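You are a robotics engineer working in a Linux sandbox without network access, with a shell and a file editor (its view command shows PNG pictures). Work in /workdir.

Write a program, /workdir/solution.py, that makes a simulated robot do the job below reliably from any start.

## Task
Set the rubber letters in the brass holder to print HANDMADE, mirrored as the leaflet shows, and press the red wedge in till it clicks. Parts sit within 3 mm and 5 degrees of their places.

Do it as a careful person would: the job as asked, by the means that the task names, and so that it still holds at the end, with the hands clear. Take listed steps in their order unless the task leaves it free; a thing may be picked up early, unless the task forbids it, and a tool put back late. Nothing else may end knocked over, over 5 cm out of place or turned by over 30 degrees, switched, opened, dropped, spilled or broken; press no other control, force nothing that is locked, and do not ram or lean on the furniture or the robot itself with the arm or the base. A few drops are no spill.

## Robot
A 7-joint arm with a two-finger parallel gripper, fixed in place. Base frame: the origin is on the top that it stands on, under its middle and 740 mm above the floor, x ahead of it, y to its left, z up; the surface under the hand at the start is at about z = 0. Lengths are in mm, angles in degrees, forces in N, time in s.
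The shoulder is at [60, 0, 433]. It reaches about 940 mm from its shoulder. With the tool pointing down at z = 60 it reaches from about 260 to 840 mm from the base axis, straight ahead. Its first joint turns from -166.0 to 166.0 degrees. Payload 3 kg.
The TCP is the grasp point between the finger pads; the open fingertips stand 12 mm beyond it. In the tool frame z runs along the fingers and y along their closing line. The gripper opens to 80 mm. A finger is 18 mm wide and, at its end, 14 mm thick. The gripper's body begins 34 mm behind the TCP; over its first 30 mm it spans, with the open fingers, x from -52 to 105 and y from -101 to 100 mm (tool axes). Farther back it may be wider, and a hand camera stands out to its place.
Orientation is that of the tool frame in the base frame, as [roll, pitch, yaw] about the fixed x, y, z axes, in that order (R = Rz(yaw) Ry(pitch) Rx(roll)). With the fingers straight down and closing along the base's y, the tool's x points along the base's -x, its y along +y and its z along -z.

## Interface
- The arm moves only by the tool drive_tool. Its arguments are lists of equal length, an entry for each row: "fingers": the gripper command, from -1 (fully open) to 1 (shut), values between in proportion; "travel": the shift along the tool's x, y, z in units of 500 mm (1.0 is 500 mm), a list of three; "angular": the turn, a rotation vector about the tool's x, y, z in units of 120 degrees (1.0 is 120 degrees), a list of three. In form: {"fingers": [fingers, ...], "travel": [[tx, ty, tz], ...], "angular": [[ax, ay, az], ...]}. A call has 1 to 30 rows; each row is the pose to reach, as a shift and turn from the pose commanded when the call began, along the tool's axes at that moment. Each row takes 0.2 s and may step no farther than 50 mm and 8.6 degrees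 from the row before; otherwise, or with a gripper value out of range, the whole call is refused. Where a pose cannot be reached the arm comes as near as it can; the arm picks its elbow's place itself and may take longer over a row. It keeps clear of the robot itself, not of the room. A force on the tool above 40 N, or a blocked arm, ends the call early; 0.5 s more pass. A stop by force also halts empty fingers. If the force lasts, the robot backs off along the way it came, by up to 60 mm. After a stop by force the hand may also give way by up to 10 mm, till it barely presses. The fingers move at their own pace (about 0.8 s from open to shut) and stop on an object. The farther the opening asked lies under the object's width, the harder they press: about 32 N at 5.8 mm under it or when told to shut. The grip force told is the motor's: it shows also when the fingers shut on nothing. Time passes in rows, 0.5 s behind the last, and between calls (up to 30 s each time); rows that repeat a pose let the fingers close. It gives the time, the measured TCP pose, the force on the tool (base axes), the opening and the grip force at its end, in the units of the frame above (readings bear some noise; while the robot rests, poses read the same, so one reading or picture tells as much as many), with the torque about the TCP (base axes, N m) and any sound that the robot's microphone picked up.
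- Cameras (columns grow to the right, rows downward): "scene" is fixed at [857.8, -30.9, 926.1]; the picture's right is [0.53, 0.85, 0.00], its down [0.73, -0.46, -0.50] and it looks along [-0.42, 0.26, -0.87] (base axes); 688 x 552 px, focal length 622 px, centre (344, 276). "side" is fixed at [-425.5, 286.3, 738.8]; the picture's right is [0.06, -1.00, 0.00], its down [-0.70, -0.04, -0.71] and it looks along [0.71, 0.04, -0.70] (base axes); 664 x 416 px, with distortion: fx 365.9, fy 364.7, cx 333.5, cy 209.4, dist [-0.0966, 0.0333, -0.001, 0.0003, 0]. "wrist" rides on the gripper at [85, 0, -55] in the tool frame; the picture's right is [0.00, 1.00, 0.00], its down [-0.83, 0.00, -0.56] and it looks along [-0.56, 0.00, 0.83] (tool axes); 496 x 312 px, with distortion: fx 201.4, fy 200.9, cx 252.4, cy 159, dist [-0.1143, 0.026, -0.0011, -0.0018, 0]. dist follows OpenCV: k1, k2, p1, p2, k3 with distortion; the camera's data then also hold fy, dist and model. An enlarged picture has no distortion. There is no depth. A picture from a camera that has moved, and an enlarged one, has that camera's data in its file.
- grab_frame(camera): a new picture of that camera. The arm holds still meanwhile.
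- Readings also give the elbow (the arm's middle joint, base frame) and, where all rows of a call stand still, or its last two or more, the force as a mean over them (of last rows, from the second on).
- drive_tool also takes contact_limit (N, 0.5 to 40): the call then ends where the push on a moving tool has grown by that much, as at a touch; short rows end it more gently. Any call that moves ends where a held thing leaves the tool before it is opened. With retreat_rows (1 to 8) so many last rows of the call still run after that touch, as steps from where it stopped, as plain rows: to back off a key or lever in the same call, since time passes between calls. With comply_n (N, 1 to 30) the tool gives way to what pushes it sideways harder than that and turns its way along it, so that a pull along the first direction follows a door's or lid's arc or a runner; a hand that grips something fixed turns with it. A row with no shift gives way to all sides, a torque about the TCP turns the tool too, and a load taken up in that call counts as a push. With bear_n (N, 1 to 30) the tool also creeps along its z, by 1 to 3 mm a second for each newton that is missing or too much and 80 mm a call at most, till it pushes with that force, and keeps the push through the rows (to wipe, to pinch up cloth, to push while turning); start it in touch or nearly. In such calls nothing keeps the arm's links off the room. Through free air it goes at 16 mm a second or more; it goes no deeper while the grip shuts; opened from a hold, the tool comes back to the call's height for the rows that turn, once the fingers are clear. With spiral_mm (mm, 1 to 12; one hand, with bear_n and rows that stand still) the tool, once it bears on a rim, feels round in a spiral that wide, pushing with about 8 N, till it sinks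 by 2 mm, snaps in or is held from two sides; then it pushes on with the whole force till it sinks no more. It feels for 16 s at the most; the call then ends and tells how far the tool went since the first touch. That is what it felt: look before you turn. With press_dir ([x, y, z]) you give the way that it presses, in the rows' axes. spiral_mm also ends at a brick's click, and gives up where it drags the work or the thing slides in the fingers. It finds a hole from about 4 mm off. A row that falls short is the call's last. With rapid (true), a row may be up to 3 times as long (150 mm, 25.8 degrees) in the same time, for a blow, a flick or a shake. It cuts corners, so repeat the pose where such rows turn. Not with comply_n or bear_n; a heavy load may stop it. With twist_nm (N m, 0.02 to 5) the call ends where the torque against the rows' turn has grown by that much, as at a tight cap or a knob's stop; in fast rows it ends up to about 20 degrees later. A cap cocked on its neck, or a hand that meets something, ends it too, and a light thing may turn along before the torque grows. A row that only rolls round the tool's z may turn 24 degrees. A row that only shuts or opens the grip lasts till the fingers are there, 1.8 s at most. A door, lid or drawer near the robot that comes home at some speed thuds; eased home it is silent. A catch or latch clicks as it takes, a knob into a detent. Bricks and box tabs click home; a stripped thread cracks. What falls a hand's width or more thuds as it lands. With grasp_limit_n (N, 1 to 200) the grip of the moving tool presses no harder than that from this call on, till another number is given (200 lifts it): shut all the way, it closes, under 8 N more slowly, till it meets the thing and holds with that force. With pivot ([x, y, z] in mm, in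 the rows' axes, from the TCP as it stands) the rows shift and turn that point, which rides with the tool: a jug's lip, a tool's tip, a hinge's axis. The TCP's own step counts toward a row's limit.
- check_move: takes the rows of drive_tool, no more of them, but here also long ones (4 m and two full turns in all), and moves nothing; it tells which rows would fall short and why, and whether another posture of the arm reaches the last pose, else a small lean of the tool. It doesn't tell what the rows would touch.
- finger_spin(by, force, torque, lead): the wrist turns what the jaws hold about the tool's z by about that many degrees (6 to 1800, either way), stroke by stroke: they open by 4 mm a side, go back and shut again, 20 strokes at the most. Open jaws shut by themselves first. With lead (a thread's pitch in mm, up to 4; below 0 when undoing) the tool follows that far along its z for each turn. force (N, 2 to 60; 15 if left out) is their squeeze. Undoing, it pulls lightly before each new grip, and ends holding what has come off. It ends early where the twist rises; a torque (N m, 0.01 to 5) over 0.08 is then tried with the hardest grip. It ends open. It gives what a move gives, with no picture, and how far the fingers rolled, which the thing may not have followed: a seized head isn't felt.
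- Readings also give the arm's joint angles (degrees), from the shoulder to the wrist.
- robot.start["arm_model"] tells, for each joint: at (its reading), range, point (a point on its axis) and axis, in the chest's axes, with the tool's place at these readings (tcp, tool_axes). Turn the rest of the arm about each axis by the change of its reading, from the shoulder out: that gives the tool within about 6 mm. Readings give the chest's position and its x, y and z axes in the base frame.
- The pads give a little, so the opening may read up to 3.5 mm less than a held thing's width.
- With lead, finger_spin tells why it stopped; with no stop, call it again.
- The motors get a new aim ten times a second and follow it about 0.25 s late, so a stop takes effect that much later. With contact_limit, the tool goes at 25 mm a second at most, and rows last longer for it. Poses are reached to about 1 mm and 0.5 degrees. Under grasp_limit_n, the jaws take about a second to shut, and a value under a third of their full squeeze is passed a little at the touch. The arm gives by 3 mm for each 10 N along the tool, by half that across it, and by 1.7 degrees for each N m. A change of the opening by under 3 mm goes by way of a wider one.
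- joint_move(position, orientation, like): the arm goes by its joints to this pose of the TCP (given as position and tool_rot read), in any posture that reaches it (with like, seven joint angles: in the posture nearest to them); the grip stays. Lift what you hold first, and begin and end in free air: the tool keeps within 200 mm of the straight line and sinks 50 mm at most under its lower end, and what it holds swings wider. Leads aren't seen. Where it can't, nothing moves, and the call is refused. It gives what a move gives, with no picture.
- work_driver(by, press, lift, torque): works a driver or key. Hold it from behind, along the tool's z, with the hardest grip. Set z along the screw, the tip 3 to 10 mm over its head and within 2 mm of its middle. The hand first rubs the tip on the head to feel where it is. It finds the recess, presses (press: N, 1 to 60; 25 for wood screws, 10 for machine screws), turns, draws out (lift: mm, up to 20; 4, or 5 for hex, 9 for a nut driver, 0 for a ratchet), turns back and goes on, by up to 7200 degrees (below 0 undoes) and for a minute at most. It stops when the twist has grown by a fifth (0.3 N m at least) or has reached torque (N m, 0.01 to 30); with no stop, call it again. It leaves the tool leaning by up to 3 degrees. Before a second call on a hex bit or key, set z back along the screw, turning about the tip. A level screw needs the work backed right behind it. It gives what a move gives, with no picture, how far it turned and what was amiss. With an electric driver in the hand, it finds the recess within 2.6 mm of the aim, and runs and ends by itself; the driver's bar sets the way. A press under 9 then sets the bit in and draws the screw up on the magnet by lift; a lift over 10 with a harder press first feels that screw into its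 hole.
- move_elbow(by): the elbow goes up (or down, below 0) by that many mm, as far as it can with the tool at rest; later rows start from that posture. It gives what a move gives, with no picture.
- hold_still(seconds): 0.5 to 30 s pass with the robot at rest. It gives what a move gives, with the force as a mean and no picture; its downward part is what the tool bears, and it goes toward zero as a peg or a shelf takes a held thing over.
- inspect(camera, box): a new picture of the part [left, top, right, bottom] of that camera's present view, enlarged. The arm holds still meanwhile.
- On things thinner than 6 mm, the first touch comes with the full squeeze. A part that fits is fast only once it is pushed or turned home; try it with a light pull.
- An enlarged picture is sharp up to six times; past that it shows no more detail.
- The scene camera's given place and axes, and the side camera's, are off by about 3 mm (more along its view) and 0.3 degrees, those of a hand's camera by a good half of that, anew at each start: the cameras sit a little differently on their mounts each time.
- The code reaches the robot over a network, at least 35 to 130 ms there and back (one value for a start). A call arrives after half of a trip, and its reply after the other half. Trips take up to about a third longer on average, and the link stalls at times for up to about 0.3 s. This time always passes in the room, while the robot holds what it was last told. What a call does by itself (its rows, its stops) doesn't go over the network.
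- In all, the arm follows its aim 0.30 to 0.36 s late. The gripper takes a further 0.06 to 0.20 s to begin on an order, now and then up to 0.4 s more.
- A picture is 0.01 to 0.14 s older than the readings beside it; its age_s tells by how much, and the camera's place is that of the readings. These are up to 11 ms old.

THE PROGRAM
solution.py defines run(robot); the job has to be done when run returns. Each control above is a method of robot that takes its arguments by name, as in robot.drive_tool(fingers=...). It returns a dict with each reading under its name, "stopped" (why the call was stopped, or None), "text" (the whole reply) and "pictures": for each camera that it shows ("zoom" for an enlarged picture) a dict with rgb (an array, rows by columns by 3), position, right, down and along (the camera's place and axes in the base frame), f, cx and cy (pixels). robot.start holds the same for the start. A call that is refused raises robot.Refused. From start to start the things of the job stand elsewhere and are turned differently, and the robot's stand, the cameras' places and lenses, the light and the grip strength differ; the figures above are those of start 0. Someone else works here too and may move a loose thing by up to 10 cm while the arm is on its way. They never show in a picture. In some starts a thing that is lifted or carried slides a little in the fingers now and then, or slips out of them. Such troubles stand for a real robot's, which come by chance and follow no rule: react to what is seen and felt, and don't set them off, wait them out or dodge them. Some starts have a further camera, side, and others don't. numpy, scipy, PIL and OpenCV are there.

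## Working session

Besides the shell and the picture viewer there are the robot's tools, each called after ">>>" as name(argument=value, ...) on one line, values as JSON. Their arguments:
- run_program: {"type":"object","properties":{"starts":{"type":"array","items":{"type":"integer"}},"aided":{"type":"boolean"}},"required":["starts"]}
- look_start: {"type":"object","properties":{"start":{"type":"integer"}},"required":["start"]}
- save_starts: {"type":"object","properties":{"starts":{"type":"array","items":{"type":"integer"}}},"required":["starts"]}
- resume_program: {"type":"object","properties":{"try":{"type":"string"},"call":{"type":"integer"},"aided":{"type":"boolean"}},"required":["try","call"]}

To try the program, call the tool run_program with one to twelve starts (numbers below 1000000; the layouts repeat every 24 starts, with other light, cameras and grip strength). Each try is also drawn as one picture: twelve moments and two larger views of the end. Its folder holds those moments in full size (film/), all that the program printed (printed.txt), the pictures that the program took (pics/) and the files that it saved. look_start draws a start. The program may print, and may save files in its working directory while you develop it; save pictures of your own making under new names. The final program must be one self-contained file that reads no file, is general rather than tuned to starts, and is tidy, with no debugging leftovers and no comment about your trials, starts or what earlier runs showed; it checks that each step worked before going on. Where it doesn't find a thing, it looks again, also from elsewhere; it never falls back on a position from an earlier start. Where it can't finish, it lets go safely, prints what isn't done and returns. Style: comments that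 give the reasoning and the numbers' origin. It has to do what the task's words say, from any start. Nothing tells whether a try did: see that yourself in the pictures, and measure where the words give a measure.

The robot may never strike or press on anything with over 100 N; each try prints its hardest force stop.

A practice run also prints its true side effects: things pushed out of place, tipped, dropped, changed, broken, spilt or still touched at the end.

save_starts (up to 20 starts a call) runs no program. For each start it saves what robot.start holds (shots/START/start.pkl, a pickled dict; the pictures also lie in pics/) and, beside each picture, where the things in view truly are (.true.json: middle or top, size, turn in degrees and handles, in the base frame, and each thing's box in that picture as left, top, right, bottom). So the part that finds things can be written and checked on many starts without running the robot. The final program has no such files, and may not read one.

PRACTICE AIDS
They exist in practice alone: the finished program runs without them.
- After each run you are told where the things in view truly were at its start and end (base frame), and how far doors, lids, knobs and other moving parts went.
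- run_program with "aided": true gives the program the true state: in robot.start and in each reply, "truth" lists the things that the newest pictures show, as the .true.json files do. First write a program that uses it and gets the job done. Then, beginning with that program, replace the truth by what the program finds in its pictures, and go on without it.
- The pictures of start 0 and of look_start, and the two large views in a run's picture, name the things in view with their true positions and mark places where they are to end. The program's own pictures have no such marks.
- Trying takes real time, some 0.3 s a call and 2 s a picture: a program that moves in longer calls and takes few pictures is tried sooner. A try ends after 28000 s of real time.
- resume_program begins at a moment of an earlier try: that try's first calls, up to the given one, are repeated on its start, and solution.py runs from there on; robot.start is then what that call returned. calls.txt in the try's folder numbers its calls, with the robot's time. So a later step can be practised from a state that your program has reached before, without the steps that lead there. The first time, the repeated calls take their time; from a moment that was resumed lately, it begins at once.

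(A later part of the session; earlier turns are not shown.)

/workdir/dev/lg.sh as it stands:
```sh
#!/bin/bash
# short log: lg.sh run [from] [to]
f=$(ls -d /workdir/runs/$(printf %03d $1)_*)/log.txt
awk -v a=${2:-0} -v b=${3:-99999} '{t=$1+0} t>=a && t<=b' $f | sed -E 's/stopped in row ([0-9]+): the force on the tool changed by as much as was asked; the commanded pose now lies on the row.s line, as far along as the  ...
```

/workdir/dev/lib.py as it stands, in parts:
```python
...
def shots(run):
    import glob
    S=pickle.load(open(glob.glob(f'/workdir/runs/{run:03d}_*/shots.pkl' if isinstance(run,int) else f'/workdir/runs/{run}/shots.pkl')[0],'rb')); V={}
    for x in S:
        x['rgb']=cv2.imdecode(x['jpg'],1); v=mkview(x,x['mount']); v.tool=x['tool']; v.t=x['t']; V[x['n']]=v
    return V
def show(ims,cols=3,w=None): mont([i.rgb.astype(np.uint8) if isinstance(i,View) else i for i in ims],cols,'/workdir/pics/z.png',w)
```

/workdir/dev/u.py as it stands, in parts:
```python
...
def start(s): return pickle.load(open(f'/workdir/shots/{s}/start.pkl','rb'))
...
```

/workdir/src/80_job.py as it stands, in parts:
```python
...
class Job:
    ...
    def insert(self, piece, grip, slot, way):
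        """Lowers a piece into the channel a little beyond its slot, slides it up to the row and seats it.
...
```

```bash
cd /workdir; sed -i 's#\$(printf %03d \$1)_\*#$(printf %03d ${1%%_*})_start${1\#\#*_}#' dev/lg.sh; cat dev/lg.sh | head -3; SKIP=XXX dev/lg.sh 14_3 0 215 | head -120
```

```text
#!/bin/bash
# short log: lg.sh run [from] [to]
f=$(ls -d /workdir/runs/$(printf %03d ${1%%_*})_start${1##*_})/log.txt
 survey ()
 locate_leaflet -> ([364.4 429.3 0. 0. 0. 2.4], 0.75) 
 19.4 locate_leaflet -> ([362.2 425.3 0. 0. 0. 2.5], 0.72) 
 19.4 find_holder ()
 19.4 search ([371.6 205.5 0. ], .)
 21.9 fit fit_holder #[4] [0 -0.4 0 0. 0 -0.3] 0.47 ()
 21.9 fit fit_holder #[5] [ 0. 0.4 0 0 0. -0.1] 0.51 ()
 21.9 spot_holder (view, [317.8 141.2 15. ]) -> False None
 21.9 look -> view loose doubts ()
 27.6 fit fit_holder #[7] [-0.5 -0.8 0. 0. 0 0.2] 0.60 ()
 27.6 spot_holder (view, [315.3 91.5 15. ]) -> True [315. 114.5 0 0. 0. 89.9]
 27.6 look -> view loose doubts ()
 27.6 search -> True 
 36.3 fit fit_holder #[8] [-0.3 -0.4 0. 0. 0. -0.3] 0.76 ()
 36.3 track_holder -> True [317.3 116.6 0 0. 0. 90.1] err [0.3 1.6] 0.1
 36.3 calibrate ()
 63.9 POSTURE DIFFERS [ 11.4 -2.2 1.9 159.4 19.7 41.3 -158.8] [ 21.8 -2.3 -8.7 159.6 19.1 41.1 -158. ]
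 63.9 fit calibrate #[9, 10, 11, 12, 13, 14, 15, 16] [-1.3 0.3 0. 0 0. 0.3] 0.70 ([-1. -0.2 1.7 -0.2 0.3 -0.2])
 63.9 fit calibrate #[9, 10, 11, 12, 13, 14, 15, 16] [0 0. 0. 0 0. -0.2] 0.75 ([-0.6 -0.3 1.6 -0.2 0.1 -0.1])
 63.9 calibrate -> True 
 63.9 take_stock ()
 63.9 search ([371.6 205.5 0. ], ., 130)
 67.6 examine ([104.4 222. 15. ], 18.18) -> None (<S? [105.7 221.4 19.7] up[0, -0.01, 1.0]>)
 67.6 examine ([104.9 295.3 15. ], 17.89) -> None (<T [108.2 293.2 19.2] up[0, -0.01, 1.0]>)
 67.6 examine ([258.7 347.4 15. ], 17.83) -> None (<D [259.9 345.4 16.2] up[0, 0, 1.0]>)
 67.6 examine ([256. 232.5 15. ], 17.46) -> None (<N [255.8 231.6 14.9] up[0.02, -0.01, 1.0]>)
 67.6 examine ([441.9 113.9 15. ], 17.10) -> None (<D [441.4 114.1 15.3] up[0.0, 0.0, 1.0]>)
 67.6 examine ([ 8.8 228.7 15. ], 16.82) -> None ()
 67.6 look -> view loose STDND doubts ([ 8.8 228.7 15. ])
 67.6 clear_doubt ([ 8.8 228.7 15. ])
 80.5 examine ([ 12.7 221.5 15. ], 19.75) -> None (<E [ 16.5 228.3 23.1] up[0.01, 0, 1.0]>)
 80.5 look -> view loose STDNDE doubts ()
 86.4 examine ([484.9 330.7 15. ], 17.54) -> None (<A [484.9 328.6 17.4] up[0, 0, 1.0]>)
 86.4 examine ([494.7 224.8 15. ], 16.61) -> None (<M [494.4 224. 16. ] up[0, 0, 1.0]>)
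 86.4 look -> view loose STDNDEAM doubts ()
 91.3 look -> view loose STDNDEAM doubts ()
 91.3 search -> False 
 91.3 search ([371.6 205.5 0. ], .)
 94.3 look -> view loose STDNDEAM doubts ()
 97.1 examine ([706.1 463.5 15. ], 19.54) -> None (<A [704.3 459.9 17.5] up[0, 0.0, 1.0]>)
 97.1 look -> view loose STDNDEAMA doubts ()
 100.7 examine ([781.2 339.9 15. ], 19.97) -> None (<wedge? [779. 345.9 8.5] up[-1.0, -0.05, -0.06]>)
 100.7 examine ([738.1 281. 15. ], 15.44) -> None (<R [733.9 271.2 17.9] up[0.01, 0.01, 1.0]>)
 100.7 examine ([739.9 194.4 15. ], 13.81) -> None (<None? [731.1 198. 20.4] up[0.01, 0.0, 1.0]>)
 100.7 look -> view loose STDNDEAMAwR? doubts ()
 100.7 study (<None? [731.1 198. 20.4] up[0.01, 0.0, 1.0]>)
 109.2 see (<None? [731.1 198. 20.4] up[0.01, 0.0, 1.0]>) -> True <O [732.9 194.6 26. ] up[0, 0.07, 1.0]> truth ter o err [-0.1 -1.4 2. ]
 121.2 examine ([108.8 488.1 15. ], 16.18) -> None (<H? [107.9 486.6 16.9] up[0, 0, 1.0]>)
 121.2 look -> view loose STDNDEAMAwROH doubts ()
 121.2 search -> True 
 121.2 advance ()
 121.2 study (<E [ 16.5 228.3 23.1] up[0.01, 0, 1.0]>)
 121.2 grip -> Grip(w20 [ 2. 0 17. 0. -150. -0.] J[ 97. 16. 2. 162. 5. 31. 2.]) 
 121.2 take (<E [ 16.5 228.3 23.1] up[0.01, 0, 1.0]>, Grip(w20 [ 2. 0 17. 0. -150. -0.] J[ 97. 16. 2. 162. 5. 31. 2.]))
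 128.6 REFUSED call {'position': [16.281090529310575, 230.16980264352242, 107.1034528617032], 'orientation': [-179.83813743355108, -29.61901017363384, -88.17549636515075]
 128.6 TRAVEL FAILED [ 96.7 16.5 2.5 162.3 5.5 30.8 1.9] [ 93.6 6.9 3.9 158.4 -19.8 27.1 -40.4]
 128.6 advance ()
 128.6 study (<E [ 16.5 228.3 23.1] up[0.01, 0, 1.0]>)
 128.6 grip -> Grip(w20 [ 2. 0 17. 0. -150. -0.] J[ 97. 16. 2. 162. 5. 31. 2.]) 
 128.6 take (<E [ 16.5 228.3 23.1] up[0.01, 0, 1.0]>, Grip(w20 [ 2. 0 17. 0. -150. -0.] J[ 97. 16. 2. 162. 5. 31. 2.]))
 132.2 REFUSED call {'position': [16.281090529310575, 230.16980264352242, 107.1034528617032], 'orientation': [-179.83813743355108, -29.61901017363384, -88.17549636515075]
 132.2 TRAVEL FAILED [ 96.7 16.5 2.5 162.3 5.5 30.8 1.9] [ 93.5 6.9 3.9 158.4 -19.9 27.1 -40.5]
 132.2 advance ()
 132.2 study (<E [ 16.5 228.3 23.1] up[0.01, 0, 1.0]>)
 132.2 grip -> Grip(w20 [ 2. 0 17. 0. -150. -0.] J[ 97. 16. 2. 162. 5. 31. 2.]) 
 132.2 take (<E [ 16.5 228.3 23.1] up[0.01, 0, 1.0]>, Grip(w20 [ 2. 0 17. 0. -150. -0.] J[ 97. 16. 2. 162. 5. 31. 2.]))
 135.8 REFUSED call {'position': [16.281090529310575, 230.16980264352242, 107.1034528617032], 'orientation': [-179.83813743355108, -29.61901017363384, -88.17549636515075]
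 135.8 TRAVEL FAILED [ 96.7 16.5 2.5 162.3 5.5 30.8 1.9] [ 93.5 6.9 3.9 158.4 -19.9 27.1 -40.5]
 135.8 advance ()
 135.8 study (<E [ 16.5 228.3 23.1] up[0.01, 0, 1.0]>)
 135.8 grip -> Grip(w20 [ 2. 0 17. 0. -150. -0.] J[ 97. 16. 2. 162. 5. 31. 2.]) 
 135.8 take (<E [ 16.5 228.3 23.1] up[0.01, 0, 1.0]>, Grip(w20 [ 2. 0 17. 0. -150. -0.] J[ 97. 16. 2. 162. 5. 31. 2.]))
 139.2 REFUSED call {'position': [16.281090529310575, 230.16980264352242, 107.1034528617032], 'orientation': [-179.83813743355108, -29.61901017363384, -88.17549636515075]
 139.2 TRAVEL FAILED [ 96.7 16.5 2.5 162.3 5.5 30.8 1.9] [ 93.5 6.9 3.9 158.4 -19.9 27.1 -40.5]
 139.2 advance ()
 139.2 study (<E [ 16.5 228.3 23.1] up[0.01, 0, 1.0]>)
 139.2 grip -> Grip(w20 [ 2. 0 17. 0. -150. -0.] J[ 97. 16. 2. 162. 5. 31. 2.]) 
 139.2 take (<E [ 16.5 228.3 23.1] up[0.01, 0, 1.0]>, Grip(w20 [ 2. 0 17. 0. -150. -0.] J[ 97. 16. 2. 162. 5. 31. 2.]))
 142.8 REFUSED call {'position': [16.281090529310575, 230.16980264352242, 107.1034528617032], 'orientation': [-179.83813743355108, -29.61901017363384, -88.17549636515075]
 142.8 TRAVEL FAILED [ 96.7 16.5 2.5 162.3 5.5 30.8 1.9] [ 93.5 6.9 3.9 158.4 -19.9 27.1 -40.5]
 142.8 advance ()
 142.8 study (<E [ 16.5 228.3 23.1] up[0.01, 0, 1.0]>)
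 142.8 grip -> Grip(w20 [ 2. 0 17. 0. -150. -0.] J[ 97. 16. 2. 162. 5. 31. 2.]) 
 142.8 take (<E [ 16.5 228.3 23.1] up[0.01, 0, 1.0]>, Grip(w20 [ 2. 0 17. 0. -150. -0.] J[ 97. 16. 2. 162. 5. 31. 2.]))
 146.2 REFUSED call {'position': [16.281090529310575, 230.16980264352242, 107.1034528617032], 'orientation': [-179.83813743355108, -29.61901017363384, -88.17549636515075]
 146.2 TRAVEL FAILED [ 96.7 16.5 2.5 162.3 5.5 30.8 1.9] [ 93.5 6.9 3.9 158.4 -19.9 27.1 -40.5]
 146.2 advance ()
 146.2 study (<E [ 16.5 228.3 23.1] up[0.01, 0, 1.0]>)
 146.2 grip -> Grip(w20 [ 2. 0 17. 0. -150. -0.] J[ 97. 16. 2. 162. 5. 31. 2.]) 
 146.2 take (<E [ 16.5 228.3 23.1] up[0.01, 0, 1.0]>, Grip(w20 [ 2. 0 17. 0. -150. -0.] J[ 97. 16. 2. 162. 5. 31. 2.]))
 149.5 REFUSED call {'position': [16.281090529310575, 230.16980264352242, 107.1034528617032], 'orientation': [-179.83813743355108, -29.61901017363384, -88.17549636515075]
 149.5 TRAVEL FAILED [ 96.7 16.5 2.5 162.3 5.5 30.8 1.9] [ 93.5 6.9 3.9 158.4 -19.9 27.1 -40.5]
 149.5 advance ()
 149.5 study (<E [ 16.5 228.3 23.1] up[0.01, 0, 1.0]>)
 149.5 grip -> Grip(w20 [ 2. 0 17. 0. -150. -0.] J[ 97. 16. 2. 162. 5. 31. 2.]) 
 149.5 take (<E [ 16.5 228.3 23.1] up[0.01, 0, 1.0]>, Grip(w20 [ 2. 0 17. 0. -150. -0.] J[ 97. 16. 2. 162. 5. 31. 2.]))
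 153.3 REFUSED call {'position': [16.281090529310575, 230.16980264352242, 107.1034528617032], 'orientation': [-179.83813743355108, -29.61901017363384, -88.17549636515075]
 153.3 TRAVEL FAILED [ 96.7 16.5 2.5 162.3 5.5 30.8 1.9] [ 93.5 6.9 3.9 158.4 -19.9 27.1 -40.5]
 153.3 advance ()
 153.3 study (<E [ 16.5 228.3 23.1] up[0.01, 0, 1.0]>)
 153.3 grip -> Grip(w20 [ 2. 0 17. 0. -150. -0.] J[ 97. 16. 2. 162. 5. 31. 2.]) 
 153.3 take (<E [ 16.5 228.3 23.1] up[0.01, 0, 1.0]>, Grip(w20 [ 2. 0 17. 0. -150. -0.] J[ 97. 16. 2. 162. 5. 31. 2.]))
 156.9 REFUSED call {'position': [16.281090529310575, 230.16980264352242, 107.1034528617032], 'orientation': [-179.83813743355108, -29.61901017363384, -88.17549636515075]
 156.9 TRAVEL FAILED [ 96.7 16.5 2.5 162.3 5.5 30.8 1.9] [ 93.5 6.9 3.9 158.4 -19.9 27.1 -40.5]
 156.9 advance ()
 156.9 study (<E [ 16.5 228.3 23.1] up[0.01, 0, 1.0]>)
 156.9 grip -> Grip(w20 [ 2. 0 17. 0. -150. -0.] J[ 97. 16. 2. 162. 5. 31. 2.]) 
 156.9 take (<E [ 16.5 228.3 23.1] up[0.01, 0, 1.0]>, Grip(w20 [ 2. 0 17. 0. -150. -0.] J[ 97. 16. 2. 162. 5. 31. 2.]))
 160.6 REFUSED call {'position': [16.281090529310575, 230.16980264352242, 107.1034528617032], 'orientation': [-179.83813743355108, -29.61901017363384, -88.17549636515075]
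 160.6 TRAVEL FAILED [ 96.7 16.5 2.5 162.3 5.5 30.8 1.9] [ 93.5 6.9 3.9 158.4 -19.9 27.1 -40.5]
 160.6 advance ()
 160.6 study (<E [ 16.5 228.3 23.1] up[0.01, 0, 1.0]>)
 160.6 grip -> Grip(w20 [ 2. 0 17. 0. -150. -0.] J[ 97. 16. 2. 162. 5. 31. 2.]) 
 160.6 take (<E [ 16.5 228.3 23.1] up[0.01, 0, 1.0]>, Grip(w20 [ 2. 0 17. 0. -150. -0.] J[ 97. 16. 2. 162. 5. 31. 2.]))
 164.1 REFUSED call {'position': [16.281090529310575, 230.16980264352242, 107.1034528617032], 'orientation': [-179.83813743355108, -29.61901017363384, -88.17549636515075]
 164.1 TRAVEL FAILED [ 96.7 16.5 2.5 162.3 5.5 30.8 1.9] [ 93.5 6.9 3.9 158.4 -19.9 27.1 -40.5]
 164.1 advance ()
 164.1 study (<E [ 16.5 228.3 23.1] up[0.01, 0, 1.0]>)
 164.1 grip -> Grip(w20 [ 2. 0 17. 0. -150. -0.] J[ 97. 16. 2. 162. 5. 31. 2.]) 
 164.1 take (<E [ 16.5 228.3 23.1] up[0.01, 0, 1.0]>, Grip(w20 [ 2. 0 17. 0. -150. -0.] J[ 97. 16. 2. 162. 5. 31. 2.]))
```

```bash
cd /workdir; python3 -c "
import pickle
s=pickle.load(open('shots/3/start.pkl','rb')); print(s['arm_model']['range'])"; grep -n -i -m3 "refus" runs/014_start3/calls.txt | cut -c1-400; sed -n '60,72p' runs/014_start3/calls.txt | cut -c1-250; ls runs/014_start3; SKIP='^ ?[0-9.]+ (study|bring|see_hold|advance|confirm \(|seated \(|look|take ->|find_holder)' dev/lg.sh 14_14 0 700 | head -150
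```

```text
[[-164.0, 164.0], [-99.0, 99.0], [-164.0, 164.0], [6.0, 174.0], [-164.0, 164.0], [-33.0, 179.0], [-209.0, 119.0]]
60 100.7 s joint_move
61 100.8 s grab_frame
62 101.0 s inspect
63 104.4 s inspect
64 105.7 s inspect
65 109.2 s joint_move
66 109.3 s inspect
67 114.6 s joint_move
68 116.3 s joint_move
69 118.1 s joint_move
70 119.6 s joint_move
71 121.2 s joint_move
72 121.3 s grab_frame
calls.txt
film
film.png
log.txt
pics
printed.txt
shots.pkl
solution.py
 survey ()
 locate_leaflet -> ([417.4 488.3 0. 0. 0. -2.3], 0.76) 
 19.3 locate_leaflet -> ([421.4 476.5 0. 0. 0. -2.3], 0.72) 
 19.3 search ([412.7 256.6 0. ], .)
 21.5 fit fit_holder #[4] [ 0.4 0 0 0. 0. 0.2] 0.59 ()
 21.5 fit fit_holder #[5] [-0.4 0.1 0 0 0 0.2] 0.61 ()
 21.5 spot_holder (view, [329.1 232.6 15. ]) -> True [322.6 253.7 0 0. 0 -75.3]
 21.5 search -> True 
 27.3 fit fit_holder #[6] [-0.2 -0.8 0 0. 0. 0.3] 0.59 ()
 27.3 track_holder -> True [321. 254.3 0 0. 0 -75.2] err [0 -0.7] -0.2
 27.3 calibrate ()
 44.8 fit calibrate #[7, 8, 9, 10, 11, 12, 13, 14] [ 0.1 0.9 0 0. 0. 0.5] 0.66 ([-1.7 1.5 -3.4 0.1 0.3 -0.3])
 44.8 fit calibrate #[7, 8, 9, 10, 11, 12, 13, 14] [ 0. 0 0 0 0. -0.2] 0.76 ([-1.4 1.2 -3.3 0 0.2 -0.1])
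 44.8 calibrate -> True 
 44.8 take_stock ()
 44.8 search ([412.7 256.6 0. ], ., 130)
 48.0 examine ([443.9 395.7 15. ], 18.22) -> None (<D [443.7 394.9 16.7] up[0, 0, 1.0]>)
 48.0 examine ([718. 536.1 15. ], 18.13) -> None (<A [716.7 537. 19.1] up[-0.01, -0.01, 1.0]>)
 48.0 examine ([497.8 389.9 15. ], 17.75) -> None (<wedge [492.9 385.5 19.1] up[0, 0.0, 1.0]>)
 48.0 examine ([457.6 187.1 15. ], 17.07) -> None (<N? [458. 188. 14.5] up[0.01, 0.01, 1.0]>)
 48.0 examine ([558.3 259. 15. ], 16.96) -> None (<M [556.1 259.8 18.2] up[0, 0.0, 1.0]>)
 48.0 examine ([446.7 304. 15. ], 16.96) -> None (<E [447.1 304.3 17. ] up[0.0, 0.0, 1.0]>)
 48.0 examine ([795.3 248.7 15. ], 16.64) -> None (<None? [793.8 248.5 19.5] up[0.02, -0.65, -0.76]>)
 68.2 see (<None? [793.8 248.5 19.5] up[0.02, -0.65, -0.76]>) -> True <None? [793.2 249. 19.8] up[0.02, -0.65, -0.76]> truth ter o err [ 1.2 1. -4.2]
 74.2 see (<None? [793.2 249. 19.8] up[0.02, -0.65, -0.76]>) -> True <None? [793.2 249. 19.7] up[0.01, -0.65, -0.76]> truth ter o err [ 1.2 1. -4.3]
 79.3 see (<None? [793.2 249. 19.7] up[0.01, -0.65, -0.76]>) -> True <None? [793.2 247.4 23. ] up[0, 0, 1.0]> truth ter o err [ 1.2 -0.6 -1. ]
 85.5 examine ([-48.1 332.7 15. ], 19.74) -> None (<A [-45.5 332.2 18.2] up[-0.01, 0.04, 1.0]>)
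 85.5 examine ([142.6 337.3 15. ], 18.99) -> None (<T [146. 334.2 21.2] up[0.0, 0, 1.0]>)
 85.5 examine ([140.7 265. 15. ], 18.23) -> None (<S? [144.1 263.3 21.6] up[0.0, 0, 1.0]>)
 85.5 examine ([316.6 397.5 15. ], 17.73) -> None (<None? [316.1 394.9 18.4] up[0.0, 0, 1.0]>)
 95.5 see (<None? [316.1 394.9 18.4] up[0.0, 0, 1.0]>) -> True <D [316.5 396.2 16.5] up[0.02, -0.02, 1.0]> truth ter d err [-0.5 -0.8 -1.5]
 99.3 examine ([794.2 319.2 15. ], 16.83) -> None (<None? [802.1 318.1 19.3] up[-0.04, 0.26, -0.97]>)
 105.2 see (<None? [802.1 318.1 19.3] up[-0.04, 0.26, -0.97]>) -> True <R [793.2 316.8 22.7] up[0.05, 0, 1.0]> truth ter r err [ 1.2 -1.2 -1.3]
 105.2 search -> False 
 105.2 search ([412.7 256.6 0. ], .)
 111.1 examine ([157.5 486.8 15. ], 19.99) -> None (<None? [160.8 483.2 17.1] up[0, 0.0, 1.0]>)
 116.3 see (<None? [160.8 483.2 17.1] up[0, 0.0, 1.0]>) -> True <H [161.6 482. 18.4] up[0.0, 0, 1.0]> truth ter h err [-0.4 -3. 0.4]
 116.3 search -> True 
 116.3 grip -> Grip(w20 [ 0. 0. 15. 180. 0. 0.] J[ 38. 30. 0 136. 0 14. -80.]) 
 116.3 take (<E [447.1 304.3 17. ] up[0.0, 0.0, 1.0]>, Grip(w20 [ 0. 0. 15. 180. 0. 0.] J[ 38. 30. 0 136. 0 14. -80.]))
 126.5 see (<E [447.1 304.3 17. ] up[0.0, 0.0, 1.0]>) -> True <E [448.5 304.6 17.1] up[0.0, -0.01, 1.0]> truth ter e err [ 0.5 0.6 -0.9]
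 130.6 see (<E [448.5 304.6 17.1] up[0.0, -0.01, 1.0]>) -> True <E [448.4 304.6 17.8] up[0.01, 0, 1.0]> truth ter e err [ 0.4 0.6 -0.2]
 143.5 place -> Place([301.4 330.2 27. 0. 0 -74.9] True) 
 145.7 fit fit_holder #[41] [ 0.6 0.8 0. 0 0. -0.2] 0.61 ()
 145.7 track_holder -> True [321.9 254.6 0 0. 0. -74.9] err [ 0.9 -0.4] 0.1
 145.7 place -> Place([301.5 330.4 27. 0. 0. -74.9] True) 
 148.9 fit refit #[43] [-0.2 0.7 0.2 0. -0.9 0.1] 0.89 ()
 148.9 insert (<E [448.4 304.6 17.8] up[0.01, 0, 1.0]>, Grip(w20 [ 0.2 0. 14.8 180. 0 -1.1] J[ 38. 30. 0 136. 0 14. -80.]), [-78.5 0. 27. 0. 0. 0. ], (([0 0 28.], [0 0 63
 162.1 STOP touch r9 [302.9, 329.1, 57.1] [-4.5, -2.5, 33.4] 0.0 []
 168.6 insert -> True 
 168.6 take_stock ()
 168.6 search ([302.9 329.1 0. ], ., 130)
 179.2 search -> False 
 179.2 search_holder ()
 181.7 fit fit_holder #[48] [-1.1 -0.1 0 0 0. 0.2] 0.70 ()
 181.7 track_holder -> True [322.8 254.8 0 0. 0. -74.6] err [ 0.8 -0.2] 0.4
 181.7 examine ([301.5 331.9 28. ], 20, (9, 25)) -> None (<E [301. 328.9 23.6] up[0, 0.01, 1.0]>)
 181.7 examine ([308.7 305.9 28. ], 20, (9, 25)) -> None (<E [301. 328.9 23.6] up[0, 0.01, 1.0]>)
 181.7 examine ([315.9 279.9 28. ], 20, (9, 25)) -> None ()
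 181.7 examine ([323.1 253.9 28. ], 20, (9, 25)) -> None ()
 181.7 examine ([330.3 227.8 28. ], 20, (9, 25)) -> None ()
 181.7 examine ([337.5 201.8 28. ], 20, (9, 25)) -> None ()
 181.7 examine ([344.7 175.8 28. ], 20, (9, 25)) -> None ()
 181.7 search ([302.9 329.1 0. ], .)
 181.7 search -> True 
 181.7 fit seated #[56] [ 0.4 0. 0 -0.1 -0.2 0.1] 0.37 ()
 202.9 fit fit_holder #[57] [-0.8 0.1 0 0 0 0. ] 0.74 ()
 202.9 track_holder -> True [323.1 254.8 0 0. 0. -74.5] err [ 1.1 -0.2] 0.5
 202.9 fit seated #[58] [-0.3 0. 0 0 -0.1 0 ] 0.50 ()
 202.9 confirm -> False 
 202.9 grip -> Grip(w20 [ 0. 0 17. 180. 0. 0.] J[ 55. 24. -1. 151. 0 5. -51.]) 
 202.9 take (<E [301.1 328.8 23.6] up[0, 0.01, 1.0]>, Grip(w20 [ 0. 0 17. 180. 0. 0.] J[ 55. 24. -1. 151. 0 5. -51.]))
 212.7 see (<E [301.1 328.8 23.6] up[0, 0.01, 1.0]>) -> True <E [303.9 326.6 27.1] up[0.01, 0.02, 1.0]> truth ter e err [ 0.9 -0.4 0.1]
 217.1 see (<E [303.9 326.6 27.1] up[0.01, 0.02, 1.0]>) -> True <E [303.8 326.6 27. ] up[0.02, 0.01, 1.0]> truth ter e err [ 0.8 -0.4 0 ]
 230.2 place -> Place([302.1 330.4 27. 0. 0. -74.5] True) 
 232.1 fit fit_holder #[62] [ 0.6 -0.8 0. 0. 0. 0.2] 0.68 ()
 232.1 track_holder -> True [322.6 254.4 0 0. 0. -74.7] err [ 0.6 -0.6] 0.3
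 232.1 place -> Place([301.9 330.1 27. 0. 0. -74.7] True) 
 234.7 fit refit #[64] [-0.3 0.6 0.4 -0.1 -0.2 0. ] 0.89 ()
 234.7 insert (<E [303.8 326.6 27. ] up[0.02, 0.01, 1.0]>, Grip(w20 [ -0.7 0 15.1 -180. 0 0.4] J[ 55. 24. -1. 151. 0 5. -51.]), [-78.5 0. 27. 0. 0. 0. ], (([0 0 28.], [0 
 248.9 STOP touch r9 [301.8, 330.5, 44.0] [-0.1, -0.6, 0.9] 19.0 []
 255.9 insert -> True 
 255.9 fit seated #[65] [ 0.3 0.8 -0.1 -0.3 -1. 0.3] 0.85 ()
 255.9 seated -> <E [302.7 330. 26.9] up[0.02, 0, 1.0]> 
 255.9 confirm -> True 
 255.9 grip -> Grip(w20 [ 2. 0. 13. 180. 0. 0.] J[ 55. 29. 1. 139. 1. 13. 3.]) 
 255.9 take (<D [316.5 396.2 16.5] up[0.02, -0.02, 1.0]>, Grip(w20 [ 2. 0. 13. 180. 0. 0.] J[ 55. 29. 1. 139. 1. 13. 3.]))
 263.1 see (<D [316.5 396.2 16.5] up[0.02, -0.02, 1.0]>) -> True <D [316.8 396.1 18.8] up[0.01, -0.01, 1.0]> truth ter d err [-0.2 -0.9 0.8]
 268.4 see (<D [316.8 396.1 18.8] up[0.01, -0.01, 1.0]>) -> True <D [317.5 396.1 18.4] up[0.02, 0, 1.0]> truth ter d err [ 0.5 -0.9 0.4]
 281.8 place -> Place([307.2 310.8 27. 0. 0. -74.7] True) 
 284.4 fit fit_holder #[69] [ 0.7 -0.7 0. 0. 0 0.2] 0.66 ()
 284.4 track_holder -> True [322.5 254.5 0 0. 0. -74.7] err [ 0.5 -0.5] 0.3
 284.4 place -> Place([307. 310.9 27. 0. 0. -74.7] True) 
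 287.3 fit refit #[71] [-0.5 0.8 -0.2 0.1 -0.4 0.2] 0.87 ()
 287.3 insert (<D [317.5 396.1 18.4] up[0.02, 0, 1.0]>, Grip(w20 [ 3.5 0 12.3 180. 0. -0.2] J[ 55. 29. 1. 139. 1. 13. 3.]), [-58.5 0. 27. 0. 0. 0. ], (([0 0 28.], [0 0 63
 303.1 STOP touch r7 [307.7, 307.1, 47.8] [0.4, -1.4, 0.4] 19.3 []
 307.0 STOP touch r12 [307.6, 307.1, 39.9] [0.0, 0.2, 0.7] 19.3 []
 313.3 insert -> True 
 313.3 fit seated #[72] [ 0.2 0.7 0 0. -1.3 0.1] 0.85 ()
 313.3 seated -> <D [307.7 311. 27. ] up[0.02, 0.0, 1.0]> 
 313.3 confirm -> True 
 313.3 grip -> Grip(w20 [ 2. 0. 13. 0. 180. 0.] J[ 87. 23. 10. 155. -54. 6. -71.]) 
 313.3 take (<A [-45.5 332.2 18.2] up[-0.01, 0.04, 1.0]>, Grip(w20 [ 2. 0. 13. 0. 180. 0.] J[ 87. 23. 10. 155. -54. 6. -71.]))
 320.7 see (<A [-45.5 332.2 18.2] up[-0.01, 0.04, 1.0]>) -> True <A [-45.4 335.4 19.2] up[-0.01, 0.01, 1.0]> truth ter a err [0.6 0.4 1.2]
 325.0 see (<A [-45.4 335.4 19.2] up[-0.01, 0.01, 1.0]>) -> True <A [-45.5 335.3 19.2] up[-0.01, 0, 1.0]> truth ter a err [0.5 0.3 1.2]
 337.6 place -> Place([312.3 291.7 27. 0. 0. -74.7] True) 
 342.6 fit fit_holder #[76] [-0.7 0.6 0 0 0 0.1] 0.65 ()
 342.6 track_holder -> True [322.3 254.5 0 0. 0. -74.7] err [ 0.3 -0.5] 0.3
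 342.6 place -> Place([312.1 291.6 27. 0. 0. -74.7] True) 
 353.8 fit refit #[78] [ 1.1 -0.2 -0.9 0. 0.7 0. ] 0.89 ()
 353.8 insert (<A [-45.5 335.3 19.2] up[-0.01, 0, 1.0]>, Grip(w20 [ 0.8 0. 13.8 0. 179.4 0. ] J[ 87. 23. 10. 155. -54. 6. -71.]), [-38.5 0. 27. 0. 0. 0. ], (([0 0 28.], [
 365.4 STOP touch r5 [312.1, 290.4, 49.0] [0.1, -0.1, 0.6] 19.2 []
 369.2 STOP touch r11 [312.6, 290.4, 41.4] [0.2, -0.6, -0.3] 19.2 []
 375.6 insert -> True 
 375.6 fit seated #[79] [-0.1 0 0. 0 -0.1 0.2] 0.75 ()
 375.6 seated -> <A [312. 291.6 27. ] up[0.0, 0, 1.0]> 
 375.6 confirm -> True 
 375.6 grip -> Grip(w20 [ 2. 0 13. 180. 0. 0.] J[ 41. 38. -11. 121. 18. 23. 102.]) 
 375.6 take (<M [556.1 259.8 18.2] up[0, 0.0, 1.0]>, Grip(w20 [ 2. 0 13. 180. 0. 0.] J[ 41. 38. -11. 121. 18. 23. 102.]))
 382.2 see (<M [556.1 259.8 18.2] up[0, 0.0, 1.0]>) -> True <M [557.7 259.6 19.2] up[0.01, 0.0, 1.0]> truth ter m err [-0.3 0.6 1.2]
 386.4 see (<M [557.7 259.6 19.2] up[0.01, 0.0, 1.0]>) -> True <M [557.8 259.4 19.2] up[0.02, 0.0, 1.0]> truth ter m err [-0.2 0.4 1.2]
 399.8 place -> Place([317.4 272.3 27. 0. 0. -74.7] True) 
 405.5 fit fit_holder #[83] [ 0.6 -0.8 0. 0. 0 0.2] 0.63 ()
 405.5 track_holder -> True [322.5 254.3 0 0. 0. -74.7] err [ 0.5 -0.7] 0.3
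 405.5 place -> Place([317.6 272.2 27. 0. 0. -74.7] True) 
 408.3 fit refit #[85] [-0.2 0.7 -1. 0.1 -0.3 0.1] 0.86 ()
 408.3 insert (<M [557.8 259.4 19.2] up[0.02, 0.0, 1.0]>, Grip(w20 [ 2.4 0. 14.1 -180. 0. 0.5] J[ 41. 38. -11. 121. 18. 23. 102.]), [-18.5 0. 27. 0. 0. 0. ], (([0 0 28.],
 417.5 STOP touch r7 [318.8, 267.6, 54.7] [-0.5, -0.2, 0.0] 19.3 []
 427.0 STOP touch r6 [319.3, 267.9, 55.6] [-1.5, -0.2, 0.2] 19.3 []
 439.6 STOP touch r6 [317.7, 269.6, 48.8] [0.7, -0.9, -0.4] 19.1 []
 443.4 STOP touch r12 [317.3, 269.3, 41.5] [0.5, 0.0, 1.2] 19.1 []
 449.7 insert -> True 
 449.7 fit seated #[86] [ 0.2 -0.1 0. -0.1 -1.2 0. ] 0.81 ()
 449.7 seated -> <M [317.6 271.9 27. ] up[0.02, 0, 1.0]> 
 449.7 confirm -> True 
 449.7 grip -> Grip(w20 [ 2. 0 15. 0. 180. 0.] J[ 46. 36. 0 124. 0 21. -31.]) 
 449.7 take (<D [443.7 394.9 16.7] up[0, 0, 1.0]>, Grip(w20 [ 2. 0 15. 0. 180. 0.] J[ 46. 36. 0 124. 0 21. -31.]))
 456.6 see (<D [443.7 394.9 16.7] up[0, 0, 1.0]>) -> True <D [445.9 396.8 13.8] up[-0.02, 0.01, 1.0]> truth ter d err [ 0.9 1.8 -4.2]
 461.5 see (<D [445.9 396.8 13.8] up[-0.02, 0.01, 1.0]>) -> True <None? [445.5 394.4 15.6] up[0.0, 0.0, 1.0]> truth ter d err [ 0.5 -0.6 -2.4]
 468.0 take_stock ()
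 468.0 search ([302.9 329.1 0. ], ., 130)
 481.5 search -> False 
 481.5 search_holder ()
 483.6 fit fit_holder #[94] [ 1.3 -0.1 0. 0 0. 0.3] 0.70 ()
 483.6 track_holder -> True [322.6 254.7 0 0. 0. -74.6] err [ 0.6 -0.3] 0.4
 483.6 examine ([301.4 331.8 55. ], 20, (45)) -> None ()
 483.6 examine ([308.6 305.8 55. ], 20, (45)) -> None ()
 483.6 examine ([315.7 279.8 55. ], 20, (45)) -> None ()
 483.6 examine ([322.9 253.8 28. ], 20, (9, 25)) -> None (<M [325.1 270.6 36.6] up[-0.01, 0, 1.0]>)
 483.6 examine ([330.1 227.7 28. ], 20, (9, 25)) -> None ()
```

```bash
cd /workdir; SKIP='^ ?[0-9.]+ (bring|see_hold|advance|confirm \(|seated \(|look|take ->|find_holder|examine.*None \(\))' W=150 dev/lg.sh 14_14 483 | head -50; cat > /tmp/a.py <<'EOF'
import sys; sys.path.insert(0,'/workdir/dev')
from lib import *
V=shots('014_start14')
print([(n,round(v.t)) for n,v in V.items() if 450<v.t<470])
show([V[n] for n in (16,87,88,89)],2)
EOF
python3 /tmp/a.py
```

```text
 483.6 fit fit_holder #[94] [ 1.3 -0.1 0. 0 0. 0.3] 0.70 ()
 483.6 track_holder -> True [322.6 254.7 0 0. 0. -74.6] err [ 0.6 -0.3] 0.4
 483.6 examine ([322.9 253.8 28. ], 20, (9, 25)) -> None (<M [325.1 270.6 36.6] up[-0.01, 0, 1.0]>)
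 483.6 search ([302.9 329.1 0. ], .)
 553.2 TRAVEL FAILED [138.1 -53.3 31.5 166.6 26.5 64.6 66.2] [ -6.8 -12.6 -2.9 161.5 -20.9 45.5 -33. ]
 553.2 TRAVEL FAILED [138. -50.4 31.2 165.2 25.4 63.3 87. ] [ -6.8 -12.6 -2.9 161.5 -20.9 45.5 -33. ]
 553.2 TRAVEL FAILED [131.5 -50.7 36.4 163.5 29.5 64.7 102.8] [ -6.8 -12.6 -2.9 161.5 -20.9 45.5 -33. ]
 553.2 TRAVEL FAILED [ 150.3 6.6 24.6 147.9 -12.4 36.8 -194.3] [ -6.8 -12.6 -2.9 161.5 -20.9 45.5 -33. ]
 561.6 TRAVEL FAILED [146.2 -33.2 32.9 157.9 3.2 57.5 111.8] [ -5.9 -2.7 -2.2 150. -19.3 47.2 -33.2]
 561.6 TRAVEL FAILED [151.3 -30.7 24.4 163.9 22.7 45.1 96.6] [ -5.9 -2.7 -2.2 150. -19.3 47.2 -33.2]
 561.6 TRAVEL FAILED [ 148.7 4.3 29.4 143.6 -25.8 59.8 -203. ] [ -5.9 -2.7 -2.2 150. -19.3 47.2 -33.2]
 561.6 TRAVEL FAILED [153.1 -46. 31.5 167.3 7.4 56.1 91.6] [ -5.9 -2.7 -2.2 150. -19.3 47.2 -33.2]
 635.2 TRAVEL FAILED [ 150.9 10.4 24.9 144. -15.5 40.5 -191.1] [ 46. -9.7 0.9 161.7 -8.3 61.5 -186.9]
 635.2 TRAVEL FAILED [ 151.4 -4.6 23.6 149.1 -8.6 54.5 -199.1] [ 46. -9.7 0.9 161.7 -8.3 61.5 -186.9]
 635.2 TRAVEL FAILED [ 151.9 11.1 28.7 129.8 -12.2 54.3 -191. ] [ 46. -9.7 0.9 161.7 -8.3 61.5 -186.9]
 680.0 TRAVEL FAILED [ 151.3 -2.8 25.6 157.3 4.1 26.1 -146.9] [ 88.3 16.5 19.9 133.3 66.2 23.3 -113.9]
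 680.0 TRAVEL FAILED [ 150.4 -8.2 21.7 146.7 5.3 41.9 -152.1] [ 88.3 16.5 19.9 133.3 66.2 23.3 -113.9]
 680.0 TRAVEL FAILED [ 151.4 -4.3 26.9 142.3 3.3 42.6 -164.2] [ 88.3 16.5 19.9 133.3 66.2 23.3 -113.9]
 680.0 TRAVEL FAILED [ 151.1 1.1 25.5 128.1 5.7 71.2 -166.1] [ 88.3 16.5 19.9 133.3 66.2 23.3 -113.9]
 680.0 search -> False 
 680.0 search_holder ()
 695.2 fit fit_holder #[128] [ 2.4 -0.2 0. 0. 0. 0.1] 0.60 ()
 695.2 track_holder -> True [322.4 253.6 0 0. 0. -74.7] err [ 0.4 -1.4] 0.3
 695.2 examine ([315.5 278.6 55. ], 20, (45)) -> None (<M [325.1 270.6 36.6] up[-0.01, 0, 1.0]>, <None? [306.9 255.8 61.2] up[-0.25, 0.17, -0.95]>)
 695.2 examine ([322.6 252.6 28. ], 20, (9, 25)) -> None (<M [325.1 270.6 36.6] up[-0.01, 0, 1.0]>)
 695.2 study (<M [325.1 270.6 36.6] up[-0.01, 0, 1.0]>)
 695.2 grip -> None 
 695.2 study (<None? [306.9 255.8 61.2] up[-0.25, 0.17, -0.95]>)
 724.9 see (<None? [306.9 255.8 61.2] up[-0.25, 0.17, -0.95]>) -> True <None? [308.1 259.1 59.9] up[-0.33, 0.41, -0.85]> truth ter m err [ -8.9 -12.9 
 733.6 see (<None? [308.1 259.1 59.9] up[-0.33, 0.41, -0.85]>) -> False <None? [308.1 259.1 59.9] up[-0.33, 0.41, -0.85]> truth ter m err [ -8.9 -12.9
 733.6 study (<None? [308.1 259.1 59.9] up[-0.33, 0.41, -0.85]>)
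 736.3 see (<M [325.1 270.6 36.6] up[-0.01, 0, 1.0]>) -> True <M [317.9 274.9 37.4] up[-0.01, -0.01, 1.0]> truth ter m err [ 0.9 2.9 10.4]
 736.3 take_stock ()
 736.3 search ([308.1 259.1 0. ], ., 130)
 747.0 search -> False 
 747.0 search_holder ()
 748.7 fit fit_holder #[144] [ 0.8 -0.1 0 0 0. 0.2] 0.70 ()
 748.7 track_holder -> True [322. 255.4 0 0. 0. -74.6] err [0. 0.4] 0.4
 748.7 examine ([300.8 332.5 55. ], 20, (45)) -> None (<None? [313.1 325.3 50.2] up[-0.21, -0.98, 0.05]>)
 748.7 examine ([308. 306.5 55. ], 20, (45)) -> None (<None? [313.1 325.3 50.2] up[-0.21, -0.98, 0.05]>, <None? [322.1 305.9 56.2] up[-0.96, 0.29, 0.0
 748.7 examine ([315.1 280.5 55. ], 20, (45)) -> None (<M [317.9 274.9 37.4] up[-0.01, -0.01, 1.0]>, <None? [322.1 305.9 56.2] up[-0.96, 0.29, 0.02]>)
 748.7 examine ([322.3 254.4 28. ], 20, (9, 25)) -> None (<M [317.9 274.9 37.4] up[-0.01, -0.01, 1.0]>)
 748.7 search ([308.1 259.1 0. ], .)
 748.7 study (<None? [313.1 325.3 50.2] up[-0.21, -0.98, 0.05]>)
 766.5 see (<None? [313.1 325.3 50.2] up[-0.21, -0.98, 0.05]>) -> True <None? [305.2 325.9 36.3] up[-1.0, 0.01, -0.0]> truth ter e err [ 3.2 -4.1 9.3]
 772.1 see (<None? [305.2 325.9 36.3] up[-1.0, 0.01, -0.0]>) -> False <None? [305.2 325.9 36.3] up[-1.0, 0.01, -0.0]> truth ter e err [ 3.2 -4.1 9.3]
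 773.8 see (<None? [305.2 325.9 36.3] up[-1.0, 0.01, -0.0]>) -> False <None? [305.2 325.9 36.3] up[-1.0, 0.01, -0.0]> truth ter e err [ 3.2 -4.1 9.3]
 773.8 study (<None? [322.1 305.9 56.2] up[-0.96, 0.29, 0.02]>)
 776.2 see (<None? [322.1 305.9 56.2] up[-0.96, 0.29, 0.02]>) -> True <None? [319.3 308.1 57.4] up[-1.0, 0.0, 0.01]> truth ter d err [13.3 -2.9 30.4]
 781.5 see (<None? [319.3 308.1 57.4] up[-1.0, 0.0, 0.01]>) -> False <None? [319.3 308.1 57.4] up[-1.0, 0.0, 0.01]> truth ter d err [13.3 -2.9 30.4]
[(87, 455), (88, 457), (89, 462)]
```

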